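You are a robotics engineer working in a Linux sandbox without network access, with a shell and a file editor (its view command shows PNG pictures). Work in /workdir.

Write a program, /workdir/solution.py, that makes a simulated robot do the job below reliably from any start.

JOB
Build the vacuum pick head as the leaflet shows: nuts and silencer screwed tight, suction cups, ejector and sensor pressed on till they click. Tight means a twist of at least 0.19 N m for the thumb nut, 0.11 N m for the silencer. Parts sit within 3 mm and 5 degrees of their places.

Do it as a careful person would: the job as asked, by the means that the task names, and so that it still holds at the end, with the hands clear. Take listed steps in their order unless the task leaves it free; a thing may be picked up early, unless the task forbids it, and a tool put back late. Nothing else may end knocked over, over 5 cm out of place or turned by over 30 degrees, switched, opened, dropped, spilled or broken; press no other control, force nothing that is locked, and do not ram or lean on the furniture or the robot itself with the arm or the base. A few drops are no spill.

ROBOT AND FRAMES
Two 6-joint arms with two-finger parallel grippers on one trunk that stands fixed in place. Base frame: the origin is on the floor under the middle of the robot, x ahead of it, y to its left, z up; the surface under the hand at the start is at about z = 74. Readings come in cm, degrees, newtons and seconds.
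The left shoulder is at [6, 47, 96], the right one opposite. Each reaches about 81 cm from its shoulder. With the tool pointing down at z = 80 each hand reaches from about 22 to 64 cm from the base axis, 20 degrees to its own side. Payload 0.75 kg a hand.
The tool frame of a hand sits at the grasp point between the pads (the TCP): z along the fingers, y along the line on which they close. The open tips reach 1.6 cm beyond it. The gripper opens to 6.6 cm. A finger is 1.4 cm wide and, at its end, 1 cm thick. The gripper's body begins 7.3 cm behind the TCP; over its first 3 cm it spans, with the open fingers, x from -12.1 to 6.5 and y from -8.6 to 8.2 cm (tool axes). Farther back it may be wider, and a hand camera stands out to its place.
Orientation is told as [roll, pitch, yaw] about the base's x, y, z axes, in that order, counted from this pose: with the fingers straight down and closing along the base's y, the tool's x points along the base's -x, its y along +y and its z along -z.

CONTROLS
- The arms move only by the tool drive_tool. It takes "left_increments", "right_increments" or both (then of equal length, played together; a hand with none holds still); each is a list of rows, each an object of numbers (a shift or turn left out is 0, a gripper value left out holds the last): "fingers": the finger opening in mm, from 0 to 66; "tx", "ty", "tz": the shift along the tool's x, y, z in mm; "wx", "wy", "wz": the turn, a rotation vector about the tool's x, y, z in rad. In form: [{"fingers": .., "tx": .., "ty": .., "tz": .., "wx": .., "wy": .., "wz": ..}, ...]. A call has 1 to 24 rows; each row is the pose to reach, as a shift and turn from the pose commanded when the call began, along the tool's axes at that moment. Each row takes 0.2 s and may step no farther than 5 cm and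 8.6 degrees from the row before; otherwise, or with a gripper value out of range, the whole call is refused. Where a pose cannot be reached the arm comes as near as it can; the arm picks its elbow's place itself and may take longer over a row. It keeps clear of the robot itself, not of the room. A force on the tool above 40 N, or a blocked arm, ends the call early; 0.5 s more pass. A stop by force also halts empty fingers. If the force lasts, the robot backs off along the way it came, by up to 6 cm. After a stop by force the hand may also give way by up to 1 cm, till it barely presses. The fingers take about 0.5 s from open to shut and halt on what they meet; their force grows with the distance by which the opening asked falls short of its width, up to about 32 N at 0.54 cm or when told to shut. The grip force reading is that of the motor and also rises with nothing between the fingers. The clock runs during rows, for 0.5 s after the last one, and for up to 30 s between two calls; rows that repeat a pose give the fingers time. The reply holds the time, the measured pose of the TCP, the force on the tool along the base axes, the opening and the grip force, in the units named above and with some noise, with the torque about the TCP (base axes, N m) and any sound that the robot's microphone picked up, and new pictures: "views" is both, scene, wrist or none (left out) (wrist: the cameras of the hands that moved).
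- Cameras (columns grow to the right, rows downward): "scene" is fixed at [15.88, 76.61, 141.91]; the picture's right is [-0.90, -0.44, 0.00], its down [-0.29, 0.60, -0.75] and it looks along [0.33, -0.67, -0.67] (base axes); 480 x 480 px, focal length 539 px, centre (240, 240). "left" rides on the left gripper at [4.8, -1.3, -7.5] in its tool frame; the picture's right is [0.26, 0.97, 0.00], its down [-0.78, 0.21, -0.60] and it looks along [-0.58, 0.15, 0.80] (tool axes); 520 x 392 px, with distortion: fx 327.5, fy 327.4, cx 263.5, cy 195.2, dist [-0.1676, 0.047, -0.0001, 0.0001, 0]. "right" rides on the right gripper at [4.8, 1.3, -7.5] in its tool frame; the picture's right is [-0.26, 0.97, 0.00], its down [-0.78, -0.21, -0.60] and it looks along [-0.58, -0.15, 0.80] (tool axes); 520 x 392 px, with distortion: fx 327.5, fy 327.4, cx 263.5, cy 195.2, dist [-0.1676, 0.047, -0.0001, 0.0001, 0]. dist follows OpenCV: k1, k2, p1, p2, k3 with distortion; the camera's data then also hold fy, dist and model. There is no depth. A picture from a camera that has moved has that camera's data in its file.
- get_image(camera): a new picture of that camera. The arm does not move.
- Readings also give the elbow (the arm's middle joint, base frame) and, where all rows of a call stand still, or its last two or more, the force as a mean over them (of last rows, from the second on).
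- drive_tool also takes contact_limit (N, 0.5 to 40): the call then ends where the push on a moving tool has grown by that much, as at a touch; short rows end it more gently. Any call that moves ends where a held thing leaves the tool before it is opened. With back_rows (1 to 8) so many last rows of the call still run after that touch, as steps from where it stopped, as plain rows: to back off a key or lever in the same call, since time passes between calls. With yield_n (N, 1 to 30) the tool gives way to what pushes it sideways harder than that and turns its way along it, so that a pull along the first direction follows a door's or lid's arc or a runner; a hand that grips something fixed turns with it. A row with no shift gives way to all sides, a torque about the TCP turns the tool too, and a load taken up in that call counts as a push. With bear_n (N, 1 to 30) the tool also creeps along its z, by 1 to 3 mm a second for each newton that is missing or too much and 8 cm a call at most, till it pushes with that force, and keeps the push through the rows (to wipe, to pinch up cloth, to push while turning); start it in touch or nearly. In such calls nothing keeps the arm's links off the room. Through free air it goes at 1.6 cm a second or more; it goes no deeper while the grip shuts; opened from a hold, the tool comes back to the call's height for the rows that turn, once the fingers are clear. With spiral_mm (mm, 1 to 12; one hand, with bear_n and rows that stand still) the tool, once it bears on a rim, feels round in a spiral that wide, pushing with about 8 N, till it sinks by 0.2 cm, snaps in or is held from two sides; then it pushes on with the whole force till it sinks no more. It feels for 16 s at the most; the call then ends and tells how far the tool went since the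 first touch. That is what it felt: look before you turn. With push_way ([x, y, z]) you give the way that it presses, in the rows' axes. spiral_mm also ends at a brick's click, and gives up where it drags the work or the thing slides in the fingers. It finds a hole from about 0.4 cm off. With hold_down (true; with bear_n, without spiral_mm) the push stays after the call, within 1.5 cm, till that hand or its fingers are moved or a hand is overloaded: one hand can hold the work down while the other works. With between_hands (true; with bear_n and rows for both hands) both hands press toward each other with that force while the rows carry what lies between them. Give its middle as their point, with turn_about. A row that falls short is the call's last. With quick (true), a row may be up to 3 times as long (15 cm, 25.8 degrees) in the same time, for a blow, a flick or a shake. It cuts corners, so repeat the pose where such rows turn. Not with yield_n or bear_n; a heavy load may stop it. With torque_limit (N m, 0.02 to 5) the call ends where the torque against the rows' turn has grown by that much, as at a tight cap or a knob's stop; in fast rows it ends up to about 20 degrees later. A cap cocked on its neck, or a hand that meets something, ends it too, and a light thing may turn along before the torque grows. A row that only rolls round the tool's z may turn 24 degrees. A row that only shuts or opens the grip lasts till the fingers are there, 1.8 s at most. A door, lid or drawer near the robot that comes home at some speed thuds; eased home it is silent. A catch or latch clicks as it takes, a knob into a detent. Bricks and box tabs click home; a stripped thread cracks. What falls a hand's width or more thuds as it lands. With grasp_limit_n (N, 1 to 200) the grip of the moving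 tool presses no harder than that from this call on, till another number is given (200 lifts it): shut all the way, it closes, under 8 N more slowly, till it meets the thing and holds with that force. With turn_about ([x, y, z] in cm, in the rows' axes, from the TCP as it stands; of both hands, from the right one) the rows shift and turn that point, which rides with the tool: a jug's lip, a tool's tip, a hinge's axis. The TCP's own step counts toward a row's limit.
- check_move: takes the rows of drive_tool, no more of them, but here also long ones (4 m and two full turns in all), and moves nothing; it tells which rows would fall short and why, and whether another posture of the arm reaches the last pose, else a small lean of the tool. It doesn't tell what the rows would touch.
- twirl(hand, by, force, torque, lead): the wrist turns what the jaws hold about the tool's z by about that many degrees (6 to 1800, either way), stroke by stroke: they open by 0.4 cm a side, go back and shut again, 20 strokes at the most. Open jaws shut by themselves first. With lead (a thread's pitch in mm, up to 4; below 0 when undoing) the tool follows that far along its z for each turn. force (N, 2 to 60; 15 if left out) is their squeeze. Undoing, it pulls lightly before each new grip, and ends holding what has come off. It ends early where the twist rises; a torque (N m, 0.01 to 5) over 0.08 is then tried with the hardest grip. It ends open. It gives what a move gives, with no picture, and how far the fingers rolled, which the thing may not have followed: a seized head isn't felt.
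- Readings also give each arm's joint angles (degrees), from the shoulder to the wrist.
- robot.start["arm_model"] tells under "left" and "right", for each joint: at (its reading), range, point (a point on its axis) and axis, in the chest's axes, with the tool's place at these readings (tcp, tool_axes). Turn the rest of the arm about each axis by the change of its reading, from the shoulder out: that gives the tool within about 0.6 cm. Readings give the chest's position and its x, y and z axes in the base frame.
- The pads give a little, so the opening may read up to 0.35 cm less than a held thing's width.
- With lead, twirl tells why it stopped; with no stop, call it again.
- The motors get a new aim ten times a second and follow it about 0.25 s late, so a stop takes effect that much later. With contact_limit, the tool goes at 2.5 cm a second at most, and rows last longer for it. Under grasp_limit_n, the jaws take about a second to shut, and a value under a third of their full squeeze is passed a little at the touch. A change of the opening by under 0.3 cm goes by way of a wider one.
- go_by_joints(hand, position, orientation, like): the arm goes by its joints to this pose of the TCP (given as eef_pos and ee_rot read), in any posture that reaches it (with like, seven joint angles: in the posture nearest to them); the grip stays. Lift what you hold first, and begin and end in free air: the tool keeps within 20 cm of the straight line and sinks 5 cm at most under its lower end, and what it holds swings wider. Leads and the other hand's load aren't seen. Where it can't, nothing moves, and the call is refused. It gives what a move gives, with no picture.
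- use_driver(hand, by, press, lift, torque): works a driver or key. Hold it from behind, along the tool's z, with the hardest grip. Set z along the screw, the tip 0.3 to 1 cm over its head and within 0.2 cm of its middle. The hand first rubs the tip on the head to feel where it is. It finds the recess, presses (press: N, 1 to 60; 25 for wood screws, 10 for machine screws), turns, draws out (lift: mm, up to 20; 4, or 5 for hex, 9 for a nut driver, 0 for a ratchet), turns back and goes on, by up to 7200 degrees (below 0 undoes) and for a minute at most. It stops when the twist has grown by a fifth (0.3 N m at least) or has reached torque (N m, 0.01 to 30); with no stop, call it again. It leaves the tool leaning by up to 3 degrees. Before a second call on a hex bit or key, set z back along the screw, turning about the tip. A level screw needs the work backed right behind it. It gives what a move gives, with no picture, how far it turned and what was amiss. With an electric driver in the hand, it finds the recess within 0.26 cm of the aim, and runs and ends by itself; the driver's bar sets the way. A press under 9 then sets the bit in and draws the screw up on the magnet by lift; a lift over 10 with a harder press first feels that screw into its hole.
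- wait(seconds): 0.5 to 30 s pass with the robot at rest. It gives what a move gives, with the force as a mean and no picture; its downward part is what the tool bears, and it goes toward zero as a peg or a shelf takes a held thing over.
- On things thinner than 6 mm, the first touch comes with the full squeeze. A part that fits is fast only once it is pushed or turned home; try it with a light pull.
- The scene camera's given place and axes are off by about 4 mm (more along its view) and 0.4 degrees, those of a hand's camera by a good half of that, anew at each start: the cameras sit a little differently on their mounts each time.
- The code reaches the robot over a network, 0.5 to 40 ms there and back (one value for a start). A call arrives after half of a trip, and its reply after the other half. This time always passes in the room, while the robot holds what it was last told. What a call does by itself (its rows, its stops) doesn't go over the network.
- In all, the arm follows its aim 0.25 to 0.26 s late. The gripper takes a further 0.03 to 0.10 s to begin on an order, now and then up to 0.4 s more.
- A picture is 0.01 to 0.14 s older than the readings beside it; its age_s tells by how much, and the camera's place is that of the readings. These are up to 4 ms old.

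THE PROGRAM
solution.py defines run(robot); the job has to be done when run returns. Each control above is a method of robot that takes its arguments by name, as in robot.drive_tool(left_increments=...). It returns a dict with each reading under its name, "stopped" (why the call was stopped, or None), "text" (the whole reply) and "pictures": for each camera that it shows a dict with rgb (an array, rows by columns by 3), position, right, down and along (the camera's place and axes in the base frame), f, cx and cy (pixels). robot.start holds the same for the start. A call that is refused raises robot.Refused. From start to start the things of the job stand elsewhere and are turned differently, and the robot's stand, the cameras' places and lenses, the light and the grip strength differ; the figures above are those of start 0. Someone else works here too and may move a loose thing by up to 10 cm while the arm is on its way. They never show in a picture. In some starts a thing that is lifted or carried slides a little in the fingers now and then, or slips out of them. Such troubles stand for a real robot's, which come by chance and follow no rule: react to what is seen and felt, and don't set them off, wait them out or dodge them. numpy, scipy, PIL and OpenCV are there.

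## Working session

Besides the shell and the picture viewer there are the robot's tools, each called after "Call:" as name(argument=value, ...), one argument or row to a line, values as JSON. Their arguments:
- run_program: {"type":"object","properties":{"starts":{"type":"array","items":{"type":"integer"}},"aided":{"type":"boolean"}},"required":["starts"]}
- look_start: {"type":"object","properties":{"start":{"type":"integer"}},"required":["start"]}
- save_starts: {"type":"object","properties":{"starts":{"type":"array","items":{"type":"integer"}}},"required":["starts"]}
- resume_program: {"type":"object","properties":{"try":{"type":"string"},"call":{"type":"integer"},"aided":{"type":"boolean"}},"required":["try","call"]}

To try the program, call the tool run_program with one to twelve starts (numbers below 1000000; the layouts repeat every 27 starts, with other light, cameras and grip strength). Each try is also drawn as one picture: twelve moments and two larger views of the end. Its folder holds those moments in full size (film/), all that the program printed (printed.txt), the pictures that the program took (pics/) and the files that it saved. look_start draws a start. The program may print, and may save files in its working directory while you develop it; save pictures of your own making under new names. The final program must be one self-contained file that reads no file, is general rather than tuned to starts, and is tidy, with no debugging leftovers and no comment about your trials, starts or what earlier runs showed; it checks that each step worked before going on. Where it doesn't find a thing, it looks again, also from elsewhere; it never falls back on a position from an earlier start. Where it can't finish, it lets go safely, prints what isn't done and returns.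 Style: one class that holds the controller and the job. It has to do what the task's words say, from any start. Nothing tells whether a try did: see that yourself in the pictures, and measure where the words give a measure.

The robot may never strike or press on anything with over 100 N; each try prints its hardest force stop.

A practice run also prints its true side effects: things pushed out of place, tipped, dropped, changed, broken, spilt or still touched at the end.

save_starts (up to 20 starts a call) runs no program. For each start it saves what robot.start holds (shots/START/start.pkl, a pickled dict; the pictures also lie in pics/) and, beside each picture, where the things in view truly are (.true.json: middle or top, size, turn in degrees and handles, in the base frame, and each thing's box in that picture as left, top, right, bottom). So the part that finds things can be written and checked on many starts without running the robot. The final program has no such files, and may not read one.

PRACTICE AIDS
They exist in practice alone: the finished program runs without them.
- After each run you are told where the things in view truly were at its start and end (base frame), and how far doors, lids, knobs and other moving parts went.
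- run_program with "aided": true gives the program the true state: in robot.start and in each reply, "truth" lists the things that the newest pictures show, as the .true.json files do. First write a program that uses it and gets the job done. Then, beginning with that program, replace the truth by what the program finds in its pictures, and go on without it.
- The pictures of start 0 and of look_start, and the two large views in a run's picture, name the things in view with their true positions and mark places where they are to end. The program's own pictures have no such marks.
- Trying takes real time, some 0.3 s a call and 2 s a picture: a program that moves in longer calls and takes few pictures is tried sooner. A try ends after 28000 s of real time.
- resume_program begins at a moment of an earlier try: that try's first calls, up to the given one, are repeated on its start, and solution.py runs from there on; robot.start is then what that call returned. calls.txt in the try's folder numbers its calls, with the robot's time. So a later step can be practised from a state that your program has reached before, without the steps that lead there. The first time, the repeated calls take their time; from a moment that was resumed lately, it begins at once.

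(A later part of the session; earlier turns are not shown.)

```bash
cd /workdir && cat src/f_job.py
```

```text
    # ------------------------------------------------------------------------ taking and leaving

    def sight_part(self, hand, part, reaches, height=0.06):
        """Corrects a part's pose from where the hand is; the part must be about where it was."""
        shot, middle = self.look(hand), middle_of(part)
        tilt = (0.2 if part.kind.profile and part.pose[2, 2] > 0.99 else 1.0) * DEG
        prior = about(part.pose, middle, firmness((tilt, tilt, 6 * DEG), (0.6, 0.6, height)))
        fit = fit_thing([shot], part.kind, part.pose, prior, reaches)
        note("  sight", part.kind.name, middle_of(Thing(part.kind, fit.pose)) - middle, round(angle_between(fit.pose[:3, 2], part.pose[:3, 2]) / DEG, 1), fit.count, round(fit.share, 2))  #D
        if fit.share < 0.45 or norm(middle_of(Thing(part.kind, fit.pose)) - middle) > 1.0:
            raise Setback(f"the {part.kind.name} is not where it was")
        part.pose = fit.pose

    def close_on(self, hand, width, squeeze=200):
        stopped = self.set_fingers(hand, 0, squeeze)["stopped"]
        if squeeze > 20: note("  shut", self.gap(hand), width)  #D
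        if stopped or not width - 0.55 < self.gap(hand) < width + 0.4:
            raise Setback("the fingers did not close on the part as they should")

    def grip(self, part, move):
        """Closes a hand on a part, looking at it before the way down and between the fingers."""
        tools, widths, _ = grasps_of(part.kind)
        hand, width = move.hand, widths[move.grasp]

        def tool():
            return level(part) @ tools[move.grasp, move.spin]

        self.travel(hand, tool() @ shift(z=-5), fingers=width + OPENING)
        self.sight_part(hand, part, (14, 9, 5, 3, 2))
        self.reach(hand, tool() @ shift(z=-2), 0.2, 0.3, 2)
        for _ in range(3):
            self.reach(hand, tool(), 0.1, 0.2, pace=1.0)
            self.sight_part(hand, part, (8, 5, 3, 2))
            miss = (inverse(tool()) @ self.tool(hand))[:3, 3]
            note("  at grasp", miss, truth_in_tool(self, hand, part))  #D
            if (np.abs(miss) < (0.22, 0.25, 0.33)).all():
                break
        held = seated(part.kind, inverse(self.tool(hand)) @ level(part))
        self.close_on(hand, width)
        self.load = Load(hand, part.kind, width, held, held)
        self.check_load()

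    def check_load(self):
        """Looks at a part that has just been taken; only now a nut shows surely which way is up."""
        load, shot = self.load, self.look(self.load.hand)
        fit = self.sight_load(load, shot, 2 * DEG, 0.3)
        load.seen = fit.pose
        note("  held", load.kind.name, fit.share, fit.count)  #D
        if load.kind is NUT:
            pose = upside_down(NUT, load.pose)
            flipped = replace(load, pose=pose, seen=pose)
            if self.sight_load(flipped, shot, 2 * DEG, 0.3).share > max(fit.share, 0.75):
                self.load = flipped
                raise Setback("the nut is the other way up")

    def sight_load(self, load, shot, turns, shifts, reaches=(14, 9, 5, 3, 2)):
        """Fits a held part to a shot, letting it turn and shift by about so much."""
        bare = replace(shot, camera=self.mount[load.hand], hidden=np.zeros_like(shot.hidden))
        prior = firmness(turns * np.array([0.08, 1, 0.08]), shifts * np.array([1, 0.07, 1]))
        return fit_thing([bare], load.kind, load.seen, about(load.seen, (0, 0, 0.8), prior),
                         reaches, edges_past_fingers)

    def watch_load(self):
        """Follows a part that has slid in the fingers; returns the shot with the part hidden."""
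        load = self.load
        shot = self.look(load.hand)
        still = self.sight_load(load, shot, 0.01 * DEG, 0.001, (2,))
        fit, turned = (self.sight_load(load, shot, turns * DEG, 0.3) for turns in (0.1, 4))
        counts = still.count, fit.count, turned.count  #D
        if turned.count > max(fit.count, still.count) + 12:
            fit = turned
        slid = fit.pose @ inverse(load.seen)
        note("  load", vector_of(slid)[1] / DEG, carry(slid, load.pose[:3, 3]) - load.pose[:3, 3], fit.count, still.count, round(fit.share, 2), counts[1:], "H", load.pose[:3, 3], truth_in_tool(self, load.hand, load))  #D
        if fit.share > 0.3 and fit.count > 1.15 * still.count + 4:
            load.pose = min(slid @ load.pose, fit.pose,
                            key=lambda pose: norm((pose - load.pose)[:3, 3]))
            load.seen = fit.pose
            note("  SLID to", load.pose[:3, 3], load.pose is fit.pose)  #D
        return masked(shot, [Thing(load.kind, self.tool(load.hand) @ load.pose)], 3)

    def lift(self, part, move):
        self.grip(part, move)
        self.loose.remove(part)
        if self.slide(move.hand, shift(z=3.5) @ self.tool(move.hand))["stopped"]:
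            raise Setback(f"the {part.kind.name} did not come up")

    def let_go(self, hand):
        """Opens the fingers a little and draws them back."""
        self.load = None
        self.relax(hand)
        self.set_fingers(hand, self.opening[hand])
        self.slide(hand, self.tool(hand) @ shift(z=-5))

    def best_spin(self, goal, seat=None):
        """Of the poses like the goal, the one to which the held part is most easily brought."""
        load = self.load
        goals = goal @ spins_of(load.kind)
        costs = self.tool_costs((goals @ inverse(load.pose))[None], np.array([load.width]),
                                self.things(), seat, -0.15)[HANDS.index(load.hand), 0]
        if np.isinf(costs).all():
            raise Setback(f"the {load.kind.name} cannot be brought there as it is held")
        return goals[costs.argmin()]

    def put_down(self, rest):
        load, hand = self.load, self.load.hand
        rest = self.best_spin(rest)
        self.travel(hand, shift(z=3.5) @ rest @ inverse(load.pose))
        self.watch_load()
        tool = rest @ inverse(load.pose)
        self.descend(hand, shift(z=0.45) @ tool, 0.3)
        self.slide(hand, shift(z=-0.08) @ tool, 0.3, push=-1.5 * UP)
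        note("  placed", self.tool(hand)[:3, 3] - tool[:3, 3], rest[:3, 3])  #D
        self.loose.append(Thing(load.kind, shift(*(self.tool(hand) - tool)[:2, 3]) @ rest))
        self.let_go(hand)

    def shift_part(self, part, move):
        """Takes a part to the rest of a move, and returns it as it then is."""
        note("SHIFT", part.kind.name, describe(part, move))  #D
        if np.isinf(move.cost):
            raise Setback(f"the {part.kind.name} cannot be grasped")
        self.lift(part, move)
        self.put_down(move.rest)
        return self.loose[-1]

    def put_aside(self, part, keep_clear):
        part = self.inspect(part)
        self.shift_part(part, self.way_aside(part, keep_clear))

    # ------------------------------------------------------------------------ moving by dragging

    def bring_body_in_reach(self):
        """Drags the body by its bar till the hands can work on all of its seats."""
        while self.overreach(self.body) > 0:
            move, in_way = self.way_of_body()
            note("BODY", self.overreach(self.body), (move.rest - self.body)[:2, 3], vector_of(move.rest @ inverse(self.body))[2] / DEG, [p.kind.name for p in in_way], describe(Thing(BODY, self.body), move))  #D
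            if in_way:
                way = vector_of(inverse(self.body) @ move.rest)
                self.put_aside(in_way[0], [Thing(BODY, self.body @ motion(share * way))
                                           for share in (0.3, 0.6, 1.0)])
            else:
                self.drag_body(move)
            self.spend()

    def drag_body(self, move):
        """Drags the body to the rest of a move; to turn it, the hand must turn farther."""
        hand, grasp = move.hand, grasps_of(BODY)[0][move.grasp, 0]
        self.travel(hand, self.body @ grasp @ shift(z=-6), fingers=3.6 + OPENING)
        before = self.body
        if not self.refit_body([self.look(hand)]) or norm((self.body - before)[:3, 3]) > 1.5:
            raise Setback("the body is not where it was")
        for back in (2.5, 0):
            self.reach(hand, self.body @ grasp @ shift(z=-back), 0.15, 0.2)
        self.close_on(hand, 3.6)
        way = np.round(vector_of(inverse(self.body) @ move.rest)[2], 2)
        grasp = inverse(self.body) @ twisted(self.tool(hand), np.sign(way) * GRIP_PLAY)
        try:
            self.haul(hand, move.rest @ grasp)
        finally:
            body = self.tool(hand) @ inverse(grasp)
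            x, y, _ = carry(body, (0, BAR_Y, 1.8))
            self.body = flat_pose(x, y, bearing(body[:3, 0])) @ shift(y=-BAR_Y)
        self.let_go(hand)
        self.find_body(self.views(self.outline(), (24, 36)))
        note("  dragged", (self.body - move.rest)[:2, 3], vector_of(move.rest @ inverse(self.body))[2] / DEG, self.overreach(self.body))  #D

    def haul(self, hand, goal):
        """Moves the tool level to a pose, pulling the harder the more a load holds it back."""
        pull = np.zeros(3)
        for _ in range(4):
            if self.slide(hand, goal, 1.0, push=pull)["stopped"]:
                raise Setback("a dragged thing is stuck")
            miss = (goal - self.tool(hand))[:3, 3] * (1, 1, 0)
            note("  haul", miss, pull, self.tool(hand)[2, 3] - goal[2, 3])  #D
            if norm(miss) < 0.5:
                break
            pull = pull + unit(miss) * min(4 * norm(miss), 7)

    def sweep_strip(self, strip):
        """Draws a strip that lies beyond a grasp nearer, with the open fingers behind it."""
        hand, start, end, goal = self.way_of_sweep(strip)
        self.travel(hand, shift(z=3.5) @ start, fingers=6.6)
        self.sight_part(hand, strip, (14, 9, 5, 3, 2))
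        self.descend(hand, start, 0.3)
        self.slide(hand, shift(z=-0.5) @ start, 0.3)
        self.haul(hand, shift(z=-0.5) @ end)
        self.slide(hand, shift(*unit((start - end)[:3, 3]) + UP) @ self.tool(hand))
        self.slide(hand, shift(z=4) @ self.tool(hand))
        strip.pose = goal

    # ------------------------------------------------------------------------ mounting

    def fetch(self, seat):
        """Lifts a part for a seat, after whatever moves it takes to hold it rightly for that."""
        part = None
        while True:
            self.spend()
            if part is None:
                parts = [part for part in self.loose if part.kind is seat.kind]
                if not parts:
                    raise Setback(f"no {seat.kind.name} is to be seen")
                part = min(parts, key=lambda part: min(
                    self.way_to_seat(part, seat, self.things(part), 1).cost, 20) - 5 * part.merit)
            part = self.inspect(part)
            if is_askew(part):
                move = self.way_aside(part)
            else:
                move = self.way_to_seat(part, seat, self.things(part))
            if np.isinf(move.cost):
                self.make_room(part, seat)
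            elif move.rest is not None:
                part = self.shift_part(part, move)
            else:
                note("FETCH", part.kind.name, describe(part, move))  #D
                return self.lift(part, move)

    def make_room(self, part, seat):
        """Frees a part that cannot be grasped for its seat.

        A neighbour that bars the way is taken off; else the strip is drawn nearer, and a small
        part is taken out with the fingers brushing what is round it.
        """
        ends = [part, Thing(seat.kind, self.body @ seat.pose)]
        near = sorted(without(self.loose, part),
                      key=lambda other: room_at(ends, points_of(other), 20.0).min())[:3]
        clearing = Thing(CLEARING, shift(*middle_of(part)[:2], TABLE))
        for gone in [[other] for other in near] + [near[:2], near]:
            if gone and self.way_to_seat(part, seat, self.things(part, *gone)).cost < np.inf:
                return self.put_aside(gone[0], [clearing])
        if part.kind is STRIP:
            return self.sweep_strip(part)
        return self.shift_part(part, self.way_aside(part, least=-0.3))

    def insert(self, seat):
        """Tries the held part on its seat, at places round about, till it goes home."""
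        load, hand = self.load, self.load.hand
        place = inverse(self.body) @ self.best_spin(self.body @ seat.pose, seat)

        def home():
            return self.body @ place @ inverse(load.pose)

        rims = [0.0]
        self.begun.append(seat)
        for pecks in PECKS:
            self.travel(hand, shift(z=seat.travel + 3.5) @ home())
            if not self.refit_body([self.watch_load()]):
                raise Setback("the body is not where it was")
            mark_bias(self, seat)  #D
            outward = turn(z=bearing(home()[:3, 3] - self.shoulder[hand]))
            for peck in pecks:
                entry = shift(*carry(outward, (*peck, seat.travel))) @ home()
                entered = self.enter(hand, seat, entry, rims)
                if entered and self.press(hand, seat, home()):
                    self.filled.append(seat)
                    return
                rise = entry[2, 3] + 0.8 - self.tool(hand)[2, 3]
                self.slide(hand, shift(z=rise) @ self.tool(hand), 1.0)
                if entered:
                    break
        raise Setback(f"the {seat.kind.name} does not go home")

    def enter(self, hand, seat, entry, rims):
        """Sets the part lightly on the mouth of its seat; tells whether it sinks in.

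        rims holds the heights at which it has come to rest so far; a new one is added.
        """
        def height():
            return self.tool(hand)[2, 3] - entry[2, 3]

        def sunk():
            return self.clicked() or height() < min(max(rims), 0.15) - seat.depth

        self.sounds = ""
        self.descend(hand, shift(z=0.35) @ entry, 0.08)
        if not seat.depth:
            return True
        before = self.tool(hand)[:3, 3] - entry[:3, 3]  #D
        stopped = self.slide(hand, shift(z=-0.1) @ entry, 0.25, push=-4 * UP, rest=2)["stopped"]
        first = height()  #D
        for most in (np.inf, -0.15):
            if not stopped and not sunk() and height() < most:
                stopped = self.bear_down(hand, 3.5)["stopped"]
        note("  peck", seat.kind.name, before, first, self.tool(hand)[:3, 3] - entry[:3, 3], self.sounds, true_miss(self, seat), sunk())  #D
        if stopped:
            raise Setback("the arm was stopped at the seat: " + stopped)
        rims.append(height())
        return sunk()

    def clicked(self):
        return "snap" in self.sounds or "click" in self.sounds

    def press(self, hand, seat, home):
        """Brings a part that has entered down to its seat or its thread; tells whether it did."""
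        home = shift(*(self.tool(hand) - home)[:2, 3]) @ home
        if not seat.click:
            return bool(seat.twist) or self.lower(hand, home)
        for force in np.arange(4, seat.click + 3, 3):
            if self.clicked():
                break
            reply = (self.bear_down(hand, 3) if force > 4
                     else self.slide(hand, home, 0.3, push=-force * UP, rest=2))
            if reply["stopped"]:
                break
        note("  pressed", force, (self.tool(hand) - home)[2, 3], self.sounds)  #D
        return self.clicked()

    def lower(self, hand, home):
        """Leads a part down its guides step by step, and works it free wherever it catches."""
        def height():
            return self.tool(hand)[2, 3] - home[2, 3]

        goal, sizes = height(), [0.3, 0.4, 0.5, 0.5, 0.6, 0.6]
        while goal > 0 or height() > 0.3:
            if height() < goal + 0.3:
                goal = max(height() - 0.45, -0.1)
                reply = self.slide(hand, shift(z=goal) @ home, 0.25, push=np.zeros(3))
            elif sizes:
                note("  caught", height(), goal, (self.tool(hand) - home)[:2, 3], self.load and true_miss(self, next(s for s in SEATS if s not in self.finished)))  #D
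                self.bear_down(hand, 1.5)
                reply = self.wiggle(hand, sizes.pop(0))
                home = shift(*(self.tool(hand) - home)[:2, 3]) @ home
            else:
                return False
            if reply["stopped"]:
                return False
        note("  lowered", height())  #D
        return not self.bear_down(hand, 3)["stopped"]

    def screw(self, hand, seat, part, turns):
        """Runs a part down its thread in a grip that slips at its seat, then tightens it."""
        turned = 0.0
        if turns:
            turned = STROKE - self.joints(hand)[5]
            self.roll(hand, STROKE, torque_limit=0.1)
        for _ in range(int(1.2 * seat.turns) + 5):
            self.turn_back(hand, seat, part, -STROKE)
            self.close_on(hand, seat.kind.grips[0][4], 10)
            stopped = self.roll(hand, STROKE, torque_limit=0.06)["stopped"]
            turned += STROKE + self.joints(hand)[5]
            note("  stroke", round(turned / DEG), bool(stopped), self.state[hand + "_ft_torque"][2], (inverse(self.body @ seat.pose) @ part.pose)[:3, 3], (self.tool(hand) - part.pose)[:3, 3])  #D
            due = turned > 2 * np.pi * (0.4 * turns if stopped else turns + 0.5)
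            if due and self.tighten(hand, seat, part):
                return
        raise Setback(f"the {seat.kind.name} does not get tight")

    def turn_back(self, hand, seat, part, angle):
        """Turns the open hand back round a screwed part, and centres it there by sight."""
        _, _, grip, _, width = seat.kind.grips[0]

        def centre(across):
            tool = self.tool(hand)
            goal = swing(tool[:3, 2], -UP) @ tool
            goal[:3, 3] = *part.pose[:2, 3], TABLE + seat.pose[2, 3] + grip + 1.25
            if norm((goal - tool)[:2, 3]) > across or abs((goal - tool)[2, 3]) > 0.25:
                note("  centre", (goal - tool)[:3, 3])  #D
                self.reach(hand, goal, 0.13, 0.2, pace=0.5)

        self.set_fingers(hand, width + OPENING)
        centre(0.45)
        self.roll(hand, angle)
        self.aim[hand] = self.aim[hand] @ turn(z=self.joints(hand)[5] - angle)
        self.sight_part(hand, part, (10, 6, 4, 2), 0.15)
        centre(0.22)

    def tighten(self, hand, seat, part):
        """Turns on with the hardest grip till the twist is well over what is asked for."""
        def twist_at(angle):
            return self.roll(hand, angle * DEG)[hand + "_ft_torque"][2]

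        self.turn_back(hand, seat, part, -50 * DEG)
        friction = np.clip(twist_at(-45), 0.02, 0.08)
        self.close_on(hand, seat.kind.grips[0][4])
        twist = 0.0
        for angle in range(-42, 46, 3):
            twist = max(twist, twist_at(angle) - friction)
            if twist > 1.5 * seat.twist or angle > -12 and twist < 0.07:
                break
        note("  tighten", angle, round(twist, 3), friction, self.sounds)  #D
        return twist > 1.15 * seat.twist

    def offset(self, seat, part):
        return (part.pose - self.body @ seat.pose)[:3, 3]

    def fit_on_seat(self, shots, seat):
        """The best fit of a seat's part to the shots, at any height on its way in."""
        others = [Thing(BODY_BUT_STUDS, self.body)] + self.mounted(self.body, seat)
        fits = [fit_thing(shots, seat.kind, self.body @ seat.pose @ shift(z=height),
                          firmness(0.7 * DEG, (0.04, 0.04, 0.3)), (6, 4, 3, 2),
                          partial(edges_among, others))
                for height in np.arange(0, seat.travel + 0.2, 0.45)]
        return max(fits, key=lambda fit: fit.share)

    def part_on(self, seat):
        """Looks at a seat from the side; returns the part as it stands there, if there is one."""
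        shots = []
        for _ in range(3):
            home = Thing(seat.kind, self.body @ seat.pose)
            points = np.vstack([middle_of(home) + ring_of(6.0), points_of(home)[::12]])
            shots.append(self.view(points, (19, 30), shots, 45 * DEG))
            if not self.refit_body(shots):
                raise Setback("the body is not where it was")
            fit = self.fit_on_seat(shots, seat)
            part = Thing(seat.kind, fit.pose)
            note("  sits", seat.kind.name, self.offset(seat, part), round(fit.share, 2), fit.count, truth_on_body(self, part, True))  #D
            if fit.share > 0.72 and norm(self.offset(seat, part)) < 0.22:
                break
        if fit.share > 0.66:
            self.filled = without(self.filled, seat) + [seat]
            return part
        self.begun, self.pushed = without(self.begun, seat), without(self.pushed, seat)
        if seat in self.filled:
            self.filled.remove(seat)
            raise Setback(f"the {seat.kind.name} has not stayed on its seat")
        return None

    def push_again(self, seat, part):
        """Takes hold of a part that stands on its seat, and pushes it home or else draws it off."""
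        source = self.handling_costs(seat.kind, part.pose, self.things(but=seat), seat)
        move = self.best_move(source, [None], np.zeros((1, 1, 1)), 0)
        if np.isinf(move.cost):
            raise Setback(f"the {seat.kind.name} cannot be grasped on its seat")
        self.grip(part, move)
        home, self.sounds = shift(z=-self.offset(seat, part)[2]) @ self.tool(move.hand), ""
        if not self.press(move.hand, seat, home) and seat not in self.pushed:
            self.filled.remove(seat)
            raise Setback(f"the {seat.kind.name} does not go home")

    def is_done(self, seat, part):
        """Whether a part has been made fast and is seen to sit at its place."""
        fast = seat in self.pushed or not (seat.click or seat.twist)
        allowed = 0.22 if self.pushed.count(seat) < 2 else 0.35
        return fast and norm(self.offset(seat, part)) < allowed

    def mount_part(self, seat):
        """Does what a seat still needs: its part set on it, made fast, and seen to sit there."""
        part = self.part_on(seat) if seat in self.begun else None
        if part is not None and self.is_done(seat, part):
            self.finished.append(seat)
        elif self.overreach(self.body) > 0:
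            self.bring_body_in_reach()
        elif part is None:
            self.fetch(seat)
            self.insert(seat)
            self.finish(seat, seat.turns)
        else:
            self.push_again(seat, part)
            self.finish(seat, 0)

    def finish(self, seat, turns):
        """Lets go of the part on a seat, after screwing it tight if it has a thread."""
        load, self.load = self.load, None
        if seat.twist:
            height = self.offset(seat, Thing(seat.kind, self.tool(load.hand) @ load.pose))[2]
            pose = self.body @ seat.pose @ shift(z=np.clip(height, 0, seat.travel))
            self.screw(load.hand, seat, Thing(seat.kind, pose), turns)
        self.pushed.append(seat)
        self.let_go(load.hand)

    # ------------------------------------------------------------------------ the job

    def spend(self):
        """Counts an effort, so that no step is tried for ever."""
        self.patience -= 1
        if self.state["clock"] > 3000: self.patience = -1  #D
        if self.patience < 0:
            raise Unfinished("a step took too many tries")

    def free_hands(self):
        """Puts down what is still held, and draws the fingers back from whatever they are at."""
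        if self.load is not None:
            with suppress(*FAILURES):
                self.rescue_load()
        for hand in HANDS:
            if self.holds(hand) or self.tool(hand)[2, 3] < TABLE + 9:
                self.let_go(hand)

    def rescue_load(self):
        """Sets the held part down on a free place, upright if it can be."""
        load = self.load
        self.slide(load.hand, shift(z=4) @ self.tool(load.hand))
        self.watch_load()
        ways = attitudes(load.kind, 8)
        rests = self.resting_places(load.kind, self.things(), ways, 2 + 8 // len(ways),
                                    SIDE[load.hand] * 20)
        tools = np.array([rest @ spins_of(load.kind) @ inverse(load.pose) for rest in rests])
        costs = self.tool_costs(tools, np.full(len(rests), load.width), self.things(), least=0)
        costs = costs[HANDS.index(load.hand)].min(1) + [3 - 3 * rest[2, 2] for rest in rests]
        self.put_down(rests[costs.argmin()])

    def persist(self, seat):
        """Works on a seat till it is finished; after a setback, frees the hands and looks round."""
        self.patience = 36
        while seat not in self.finished:
            self.spend()
            try:
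                if self.in_doubt:
                    self.free_hands()
                    self.survey()
                    self.in_doubt = False
                self.mount_part(seat)
            except FAILURES as failure:
                note("SETBACK", failure, "" if isinstance(failure, Setback) else _tb.format_exc())  #D
                print("Setback:", failure)
                self.in_doubt = True
                self.patience -= 2

    def prepare(self):
        """Finds the body, by the fixed camera or else from above, and calibrates the arms on it."""
        for attempt in range(4):
            with suppress(*FAILURES):
                shots = self.overview(attempt - 1) if attempt else [self.look("scene")]
                if self.locate_body(shots) and self.calibrate():
                    return
            note("SETBACK in calibration")  #D
            self.offsets = {hand: np.zeros(6) for hand in HANDS}
            self.mount = dict(self.stated_mount)
        raise Unfinished("the body was not seen well enough to calibrate the arms")

    def assemble(self):
        for seat in SEATS:
            self.persist(seat)
            checkpoint(self, str(SEATS.index(seat)))  #D

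    def withdraw(self):
        """Takes the hands clear, with a last look at the whole head if it is complete."""
        self.free_hands()
        self.park("left")
        if len(self.finished) < len(SEATS):
            self.park("right")
        elif not self.refit_body([self.view(self.outline(), (36, 46), hands=["right"])]):
            print("The last look does not show the head as it was built.")

    def build(self):
        try:
            self.prepare()
            checkpoint(self, "cal")  #D
            self.assemble()
        except Unfinished as trouble:
            print("Stopped:", trouble)
        try:
            self.withdraw()
        except FAILURES as failure:
            print("The hands may not be clear:", failure)
        missing = [seat.kind.name for seat in without(SEATS, *self.finished)]
        print("Not done: " + ", ".join(missing) if missing else "The pick head is built.")


def run(robot):
    PickHeadBuilder(robot).build()
```

```bash
cd /workdir && cat src/e_plan.py
```

```text
    # ------------------------------------------------------------------------ what stands where

    def mounted(self, body, but=None):
        return [Thing(seat.kind, body @ seat.pose) for seat in without(self.filled, but)]

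    def things(self, *left_out, but=None):
        """All that is known to stand on the table, less some loose things or one seat's part."""
        body = [] if self.body is None else [Thing(BODY, self.body)]
        loose = without(self.loose, *left_out)
        return [PEDESTAL] + body + self.mounted(self.body, but) + self.fixtures + loose

    def stands(self):
        return [thing for thing in self.fixtures if thing.kind in STANDS]

    def supports(self):
        """The things that a loose part may stand on."""
        return [thing for thing in self.things(*self.loose) if thing.kind in (BODY, STRIP) + STANDS]

    def wanted(self, kind):
        return count_of(kind, without(SEATS, *self.filled))

    def overview(self, count):
        """Pictures of the whole table from both hands, from other places for each count."""
        ahead, aside, spin = ((0, 0, 0), (0, -4, 20), (2, 2, -15))[count % 3]
        shots = []
        for hand in sorted(HANDS, key=lambda name: abs(self.tool(name)[1, 3])):
            for x, y, height, yaw, lean in OVERVIEW:
                tool = leaning_tool(x + ahead * (x < 45), SIDE[hand] * (y + aside), TABLE + height,
                                    SIDE[hand] * (yaw + spin) * DEG, lean * DEG)
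                if np.isfinite(self.posture_cost(hand, tool)):
                    self.travel(hand, tool, fingers=6.6)
                    shots.append(self.look(hand))
        return shots

    def refit_body(self, shots):
        """Corrects the body's place; tells whether the shots show it about there."""
        for reaches in ((10, 6, 4, 2, 2), (22, 15, 10, 6, 4, 2, 2)):
            fit = fit_model(shots, partial(assembly_edges, self.filled), self.body,
                            firmness((0.05 * DEG, 0.05 * DEG, 2 * DEG), (0.5, 0.5, 0.005)), reaches)
            note("  body", vector_of(inverse(self.body) @ fit.pose)[2:5] * (57.3, 1, 1), fit.count, round(fit.share, 2))  #D
            if fit.share > 0.55 and fit.count > 25:
                self.body = flat_pose(*fit.pose[:2, 3], bearing(fit.pose[:3, 0]))
                return True
        return False

    def outline(self):
        return carry(self.body, body_edge_sets()[0][0][::4])

    def find_body(self, shots):
        """Finds the body in shots, where it was or else wherever it has gone."""
        if self.refit_body(fullest_shots(shots, self.outline(), 3)):
            return
        before = self.body
        found, _ = search_body(shots, self.body[:3, 3], 25, np.arange(0, 360, 4) * DEG,
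                               not self.wanted(STRIP))
        for self.body in (found, before):
            if self.refit_body(self.views(self.outline(), (28, 40))):
                return
        raise Setback("the body is not to be seen")

    def survey(self):
        """Finds everything on the table anew."""
        shots = self.overview(self.surveys)
        self.surveys += 1
        self.table = find_table(shots)
        self.find_body(shots)
        self.fixtures, self.loose = [find_leaflet(shots)], []
        if self.wanted(STRIP):
            self.loose = [find_strip(shots, self.table, self.things())]
        for kind in STANDS:
            self.fixtures.append(find_stand(shots, kind, self.table, self.things()))
        self.fixtures = [thing for thing in self.fixtures if thing.merit > 0.3]
        self.loose += self.new_parts(shots, self.table, without(SEATS, *self.filled))
        note("survey", report(self))  #D

    def new_parts(self, shots, area, expected):
        """The small loose parts that the shots show within an area.

        Expected grey parts that do not show by colour or bore are looked for by their edges.
        """
        trays = [thing for thing in self.fixtures if thing.kind in TRAYS]
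        small = [part for part in self.loose if part.kind is not STRIP]
        known = without(self.things(*small), *trays)
        known += [Thing(seat.kind, self.body @ seat.pose) for seat in self.begun]
        parts = find_parts(shots, partial(telltale_spots, known, area), self.supports())
        parts = [part for i, part in enumerate(parts) if part.merit > (
            0.3 if count_of(part.kind, parts[:i]) < self.wanted(part.kind) else 0.55)]
        for kind in (NUT, SILENCER):
            sure = [part for part in parts if part.merit > 0.45 or part.kind is not kind]
            lacking = count_of(kind, expected) - count_of(kind, sure)
            if lacking > 0:
                inner = np.add(area, [[2], [-2]])
                more = find_parts(shots, partial(strange_spots, known + sure, trays, inner, [kind]),
                                  self.supports())
                note("second pass", kind.name, report(self, more[:4]))  #D
                more = [part for part in more[:lacking] if part.merit > 0.55]
                parts = more + [part for part in parts if room_at(more, middle_of(part)) > 0.5]
        return parts

    def inspect(self, part):
        """Looks closely at a part and its neighbours; returns it as it now is."""
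        middle = middle_of(part)
        if part.kind is STRIP:
            shots = self.views(points_of(part), (22, 34))
            strip = fitted_strip(shots, part.pose)
            if strip.merit < 0.7:
                strip = max(strip, find_strip(shots, self.table, self.things(part)), key=merit_of)
            self.loose[self.loose.index(part)] = strip
            if strip.merit < 0.6:
                raise Setback("the strip is not where it was")
        else:
            shots = self.views(middle + ring_of(3.5), (17, 24))
        for stand in self.stands():
            fit = fit_thing([masked(shot, self.loose) for shot in shots], stand.kind, stand.pose,
                            FLAT, (12, 8, 4, 2))
            if fit.share > 0.65 and fit.count > 60:
                stand.pose = fit.pose
        area = np.clip([middle - 9, middle + 9], *self.table)
        found = self.new_parts(shots, area, [part])
        self.loose = found + [old for old in self.loose if old.kind is STRIP or not (
            room_at(found, middle_of(old)) < 0.8 or over(area, middle_of(old), 2)
            and min(view_cost(shot, middle_of(old)) for shot in shots) < 40)]
        note("inspect", part.kind.name, middle, report(self, found + [p for p in self.loose if p.kind is STRIP is part.kind]))  #D
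        again = [new for new in self.loose if new.kind is part.kind and new is not part
                 and new.merit > 0.4 and (new.kind is STRIP or norm(middle_of(new) - middle) < 3.5)]
        if not again:
            raise Setback(f"the {part.kind.name} is not where it was")
        return min(again, key=lambda new: norm(middle_of(new) - middle))

    # ------------------------------------------------------------------------ planning

    def tool_costs(self, tools, widths, things, seat=None, least=LEAST_ROOM):
        """How awkward and how cramped it is to come to tool poses, indexed [hand, grasp, spin].

        At a screwed seat the tool must be upright and have room for whole turns.
        """
        raised = shift(z=3.5 + (seat.travel if seat else 0)) @ tools
        stages = np.array([tools, raised, tools @ shift(z=-5)])
        costs = np.array([self.posture_cost(hand, stages).max(0) for hand in HANDS])
        reached = np.isfinite(costs).any(0)
        screwed = seat is not None and seat.twist > 0
        if screwed:
            costs[:, tools[..., 2, 2] > -np.cos(5 * DEG)] = np.inf
            reached[:] = np.isfinite(costs).any((0, 2))[:, None]
        rooms = np.full(reached.shape, 1.0)
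        for width in np.unique(widths):
            which = reached & (widths == width)[:, None]
            ways = np.array([tools[which], tools[which] @ shift(z=-2.5)])
            rooms[which] = gripper_room(ways, width - 0.2, width + OPENING, things, 1.0).min(0)
        if screwed:
            rooms[:] = rooms.min(1, keepdims=True)
        costs += np.where(rooms > least, 4 * excess(0.7, rooms), np.inf)
        return costs * (1 if seat is None else 1.5)

    def handling_costs(self, kind, pose, things, seat=None, least=LEAST_ROOM):
        """The cost of holding a part in this pose, indexed [hand, grasp, spin]."""
        tools, widths, own = grasps_of(kind)
        return self.tool_costs(pose @ tools, widths, things, seat, least) + own[:, None] / 2

    def resting_places(self, kind, things, ways, count, side=0.0):
        """For each way of resting, some well spread poses with free room, at about y = side."""
        places = np.array([(x, y, TABLE) for x in np.arange(max(self.table[0][0] + 4, 28), 62, 2.0)
                           for y in np.arange(-56, 57, 2.0)])
        along = np.linspace(-1, 1, 9)[:, None] * excess(kind.solids[0].half[0], 1.4)
        poses = []
        for attitude in ways:
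            line = places[:, None] + along * attitude[:3, 0]
            room = room_at(things, line + UP, 6.0).min(1) * over(self.table, line, 3).all(1)
            merits = np.where(room > 3.2, room, -np.inf) - 0.08 * norm(places[:, :2] - (34, side))
            for _ in range(count):
                if merits.max() > -np.inf:
                    place = places[merits.argmax()]
                    poses.append(resting(kind, attitude, place, TABLE))
                    merits[norm(places - place) < 9] = -np.inf
        return poses

    def best_move(self, source, rests, tables, onward):
        """The cheapest move to one of the rests, given their costs and what follows on each."""
        totals = source.min(2) + tables + np.reshape(onward, (-1, 1, 1))
        rest, hand, grasp = np.unravel_index(totals.argmin(), totals.shape)
        return Move(totals.min(), HANDS[hand], grasp, source[hand, grasp].argmin(), rests[rest])

    def way_to_seat(self, part, seat, things, effort=4):
        """The first move of a part's cheapest way to its seat, if need be by rests on the table."""
        kind = part.kind
        source = self.handling_costs(kind, part.pose, things)
        rests = [None]
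        tables = [self.handling_costs(kind, self.body @ seat.pose, things, seat).min(2)]
        ways = attitudes(kind, 24 if kind is STRIP else 8)
        upright = [way for way in ways if way[2, 2] > 0.9]
        lying = [way for way in ways if abs(way[2, 2]) < 0.2]
        inverted = [way for way in ways if max(way[2, 2], part.pose[2, 2]) < -0.5]
        stages = ([], 0), (upright, 4 + 8 // len(upright)), (lying, 3), (inverted, 6)
        for more, count in stages[:effort]:
            for rest in self.resting_places(kind, things, more, count):
                rests.append(rest)
                tables.append(self.handling_costs(kind, rest, things).min(2))
            steps = np.array([(table + np.array(tables)).min((1, 2)) for table in tables]) + 4
            onward = np.r_[0, np.full(len(rests) - 1, np.inf)]
            for _ in range(4):
                onward = np.minimum(onward, (steps + onward).min(1))
            move = self.best_move(source, rests, np.array(tables), onward)
            if move.cost < 9 or np.isinf(source).all() or np.isinf(tables[0]).all():
                break
        return move

    def way_aside(self, part, keep_clear=(), least=LEAST_ROOM):
        """The move that takes a part to a free place away from the given things."""
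        things = self.things(part)
        ways = [way for way in attitudes(part.kind, 24 if part.kind is STRIP else 8)
                if way[2, 2] > 0.9 or abs(way[2, 2] - part.pose[2, 2]) < 0.3]
        rests = self.resting_places(part.kind, things + list(keep_clear), ways, 2 + 6 // len(ways),
                                    0.7 * part.pose[1, 3])
        if not rests:
            raise Setback("there is no free place on the table")
        tables = [self.handling_costs(part.kind, rest, things).min(2) for rest in rests]
        source = self.handling_costs(part.kind, level(part), things, least=least)
        return self.best_move(source, rests, np.array(tables),
                              [3 - 3 * rest[2, 2] for rest in rests])

    def overreach(self, bodies):
        """How far the farthest unfinished seat lies beyond the hands' reach, for each pose."""
        seats = without(SEATS, *self.finished)
        places = carry_all(bodies, np.array([seat.pose[:3, 3] for seat in seats]))
        spans = np.min([norm((places - self.shoulder[hand])[..., :2]) for hand in HANDS], 0)
        return (spans - [UPRIGHT_REACH if seat.twist else LEANING_REACH for seat in seats]).max(-1)

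    def way_of_body(self):
        """The least drag that brings the seats in reach, and the parts in its way."""
        slides = np.array(list(product(range(-22, 5), range(-16, 17), BODY_TURNS)))
        place = np.r_[self.body[:2, 3], bearing(self.body[:3, 0])]
        goals = flat_poses(place + slides * (1, 1, DEG))
        corners = carry_all(goals, corners_of(BODY.solids[0]))
        good = (self.overreach(goals) < -1.5) & over(self.table, corners, 0.5).all(1)
        slides, goals = slides[good], goals[good]
        stages = np.linalg.inv(flat_poses(place + np.linspace(0, slides * (1, 1, DEG), 7, axis=1)))
        costs, blockers = norm(slides[:, :2]) + 0.2 * np.abs(slides[:, 2]), {}
        for thing in self.fixtures + self.loose:
            points = carry_all(stages, points_of(thing))
            room = outside(PLATE, points[..., 0], points[..., 1]).min(2)
            blockers[thing] = room.min(1) < np.minimum(room[:, 0] - 0.2, 1.3)
            costs += np.where(blockers[thing], 6 if thing in self.loose else np.inf, 0)
        for i in np.argsort(costs)[:min(60, np.isfinite(costs).sum())]:
            in_way = [part for part in self.loose if blockers[part][i]]
            others = self.fixtures + without(self.loose, *in_way)
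            source, table = (self.handling_costs(
                BODY, pose, [*others, Thing(BODY_BUT_BAR, pose), *self.mounted(pose)])
                for pose in (self.body, goals[i]))
            move = self.best_move(source, [goals[i]], table.min(2)[None], 0)
            if move.cost < np.inf:
                return move, in_way
        raise Setback("the body cannot be brought within reach")

    def way_of_sweep(self, strip):
        """The hand that draws the strip nearer, its first and last pose, and the strip's end pose.

        Drawn off its middle, the strip also swings round.
        """
        hand = min(HANDS, key=lambda name: norm(strip.pose[:3, 3] - self.shoulder[name]))
        flat = flat_pose(*strip.pose[:2, 3], bearing(strip.pose[:3, 0]), strip.pose[2, 3])
        if (flat[:3, 3] - self.shoulder[hand]) @ flat[:3, 1] < 0:
            flat = flat @ turn(z=np.pi)
        things, choices = self.things(strip), []
        for x in np.arange(-12, 13, 1.5):
            lever = np.sign(x) * max(abs(x) - 3.6, 0)
            starts = np.array([flat @ leaning_tool(x, 3.0, 0.45, np.pi / 2, lean * DEG)
                               @ shift(-0.5, 0, -1.6) for lean in range(0, 55, 5)])
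            for way in range(2, 13, 2):
                swung = turn(z=-way * lever / (lever ** 2 + STRIP_BOX[1][0] ** 2 / 3))
                goal = flat @ shift(lever, -way) @ swung @ shift(-lever)
                if room_at(things, points_of(Thing(STRIP, goal)) + 0.1 * UP).min() < 2.4:
                    break
                ends = shift(*-(way + 1.0) * flat[:3, 1]) @ starts
                costs = self.tool_costs(np.stack([starts, ends], 1), np.full(len(starts), 5.3),
                                        things, least=0)[HANDS.index(hand)].max(1)
                best, cost = costs.argmin(), costs.min() + 0.2 * abs(x) - 0.5 * way
                choices.append((cost, starts[best], ends[best], goal))
        cost, *poses = min(choices, key=lambda choice: choice[0], default=(np.inf,))
        note("SWEEP", cost, [pose[:3, 3] for pose in poses])  #D
        if np.isinf(cost):
            raise Setback("the strip lies out of reach")
        return hand, *poses
```

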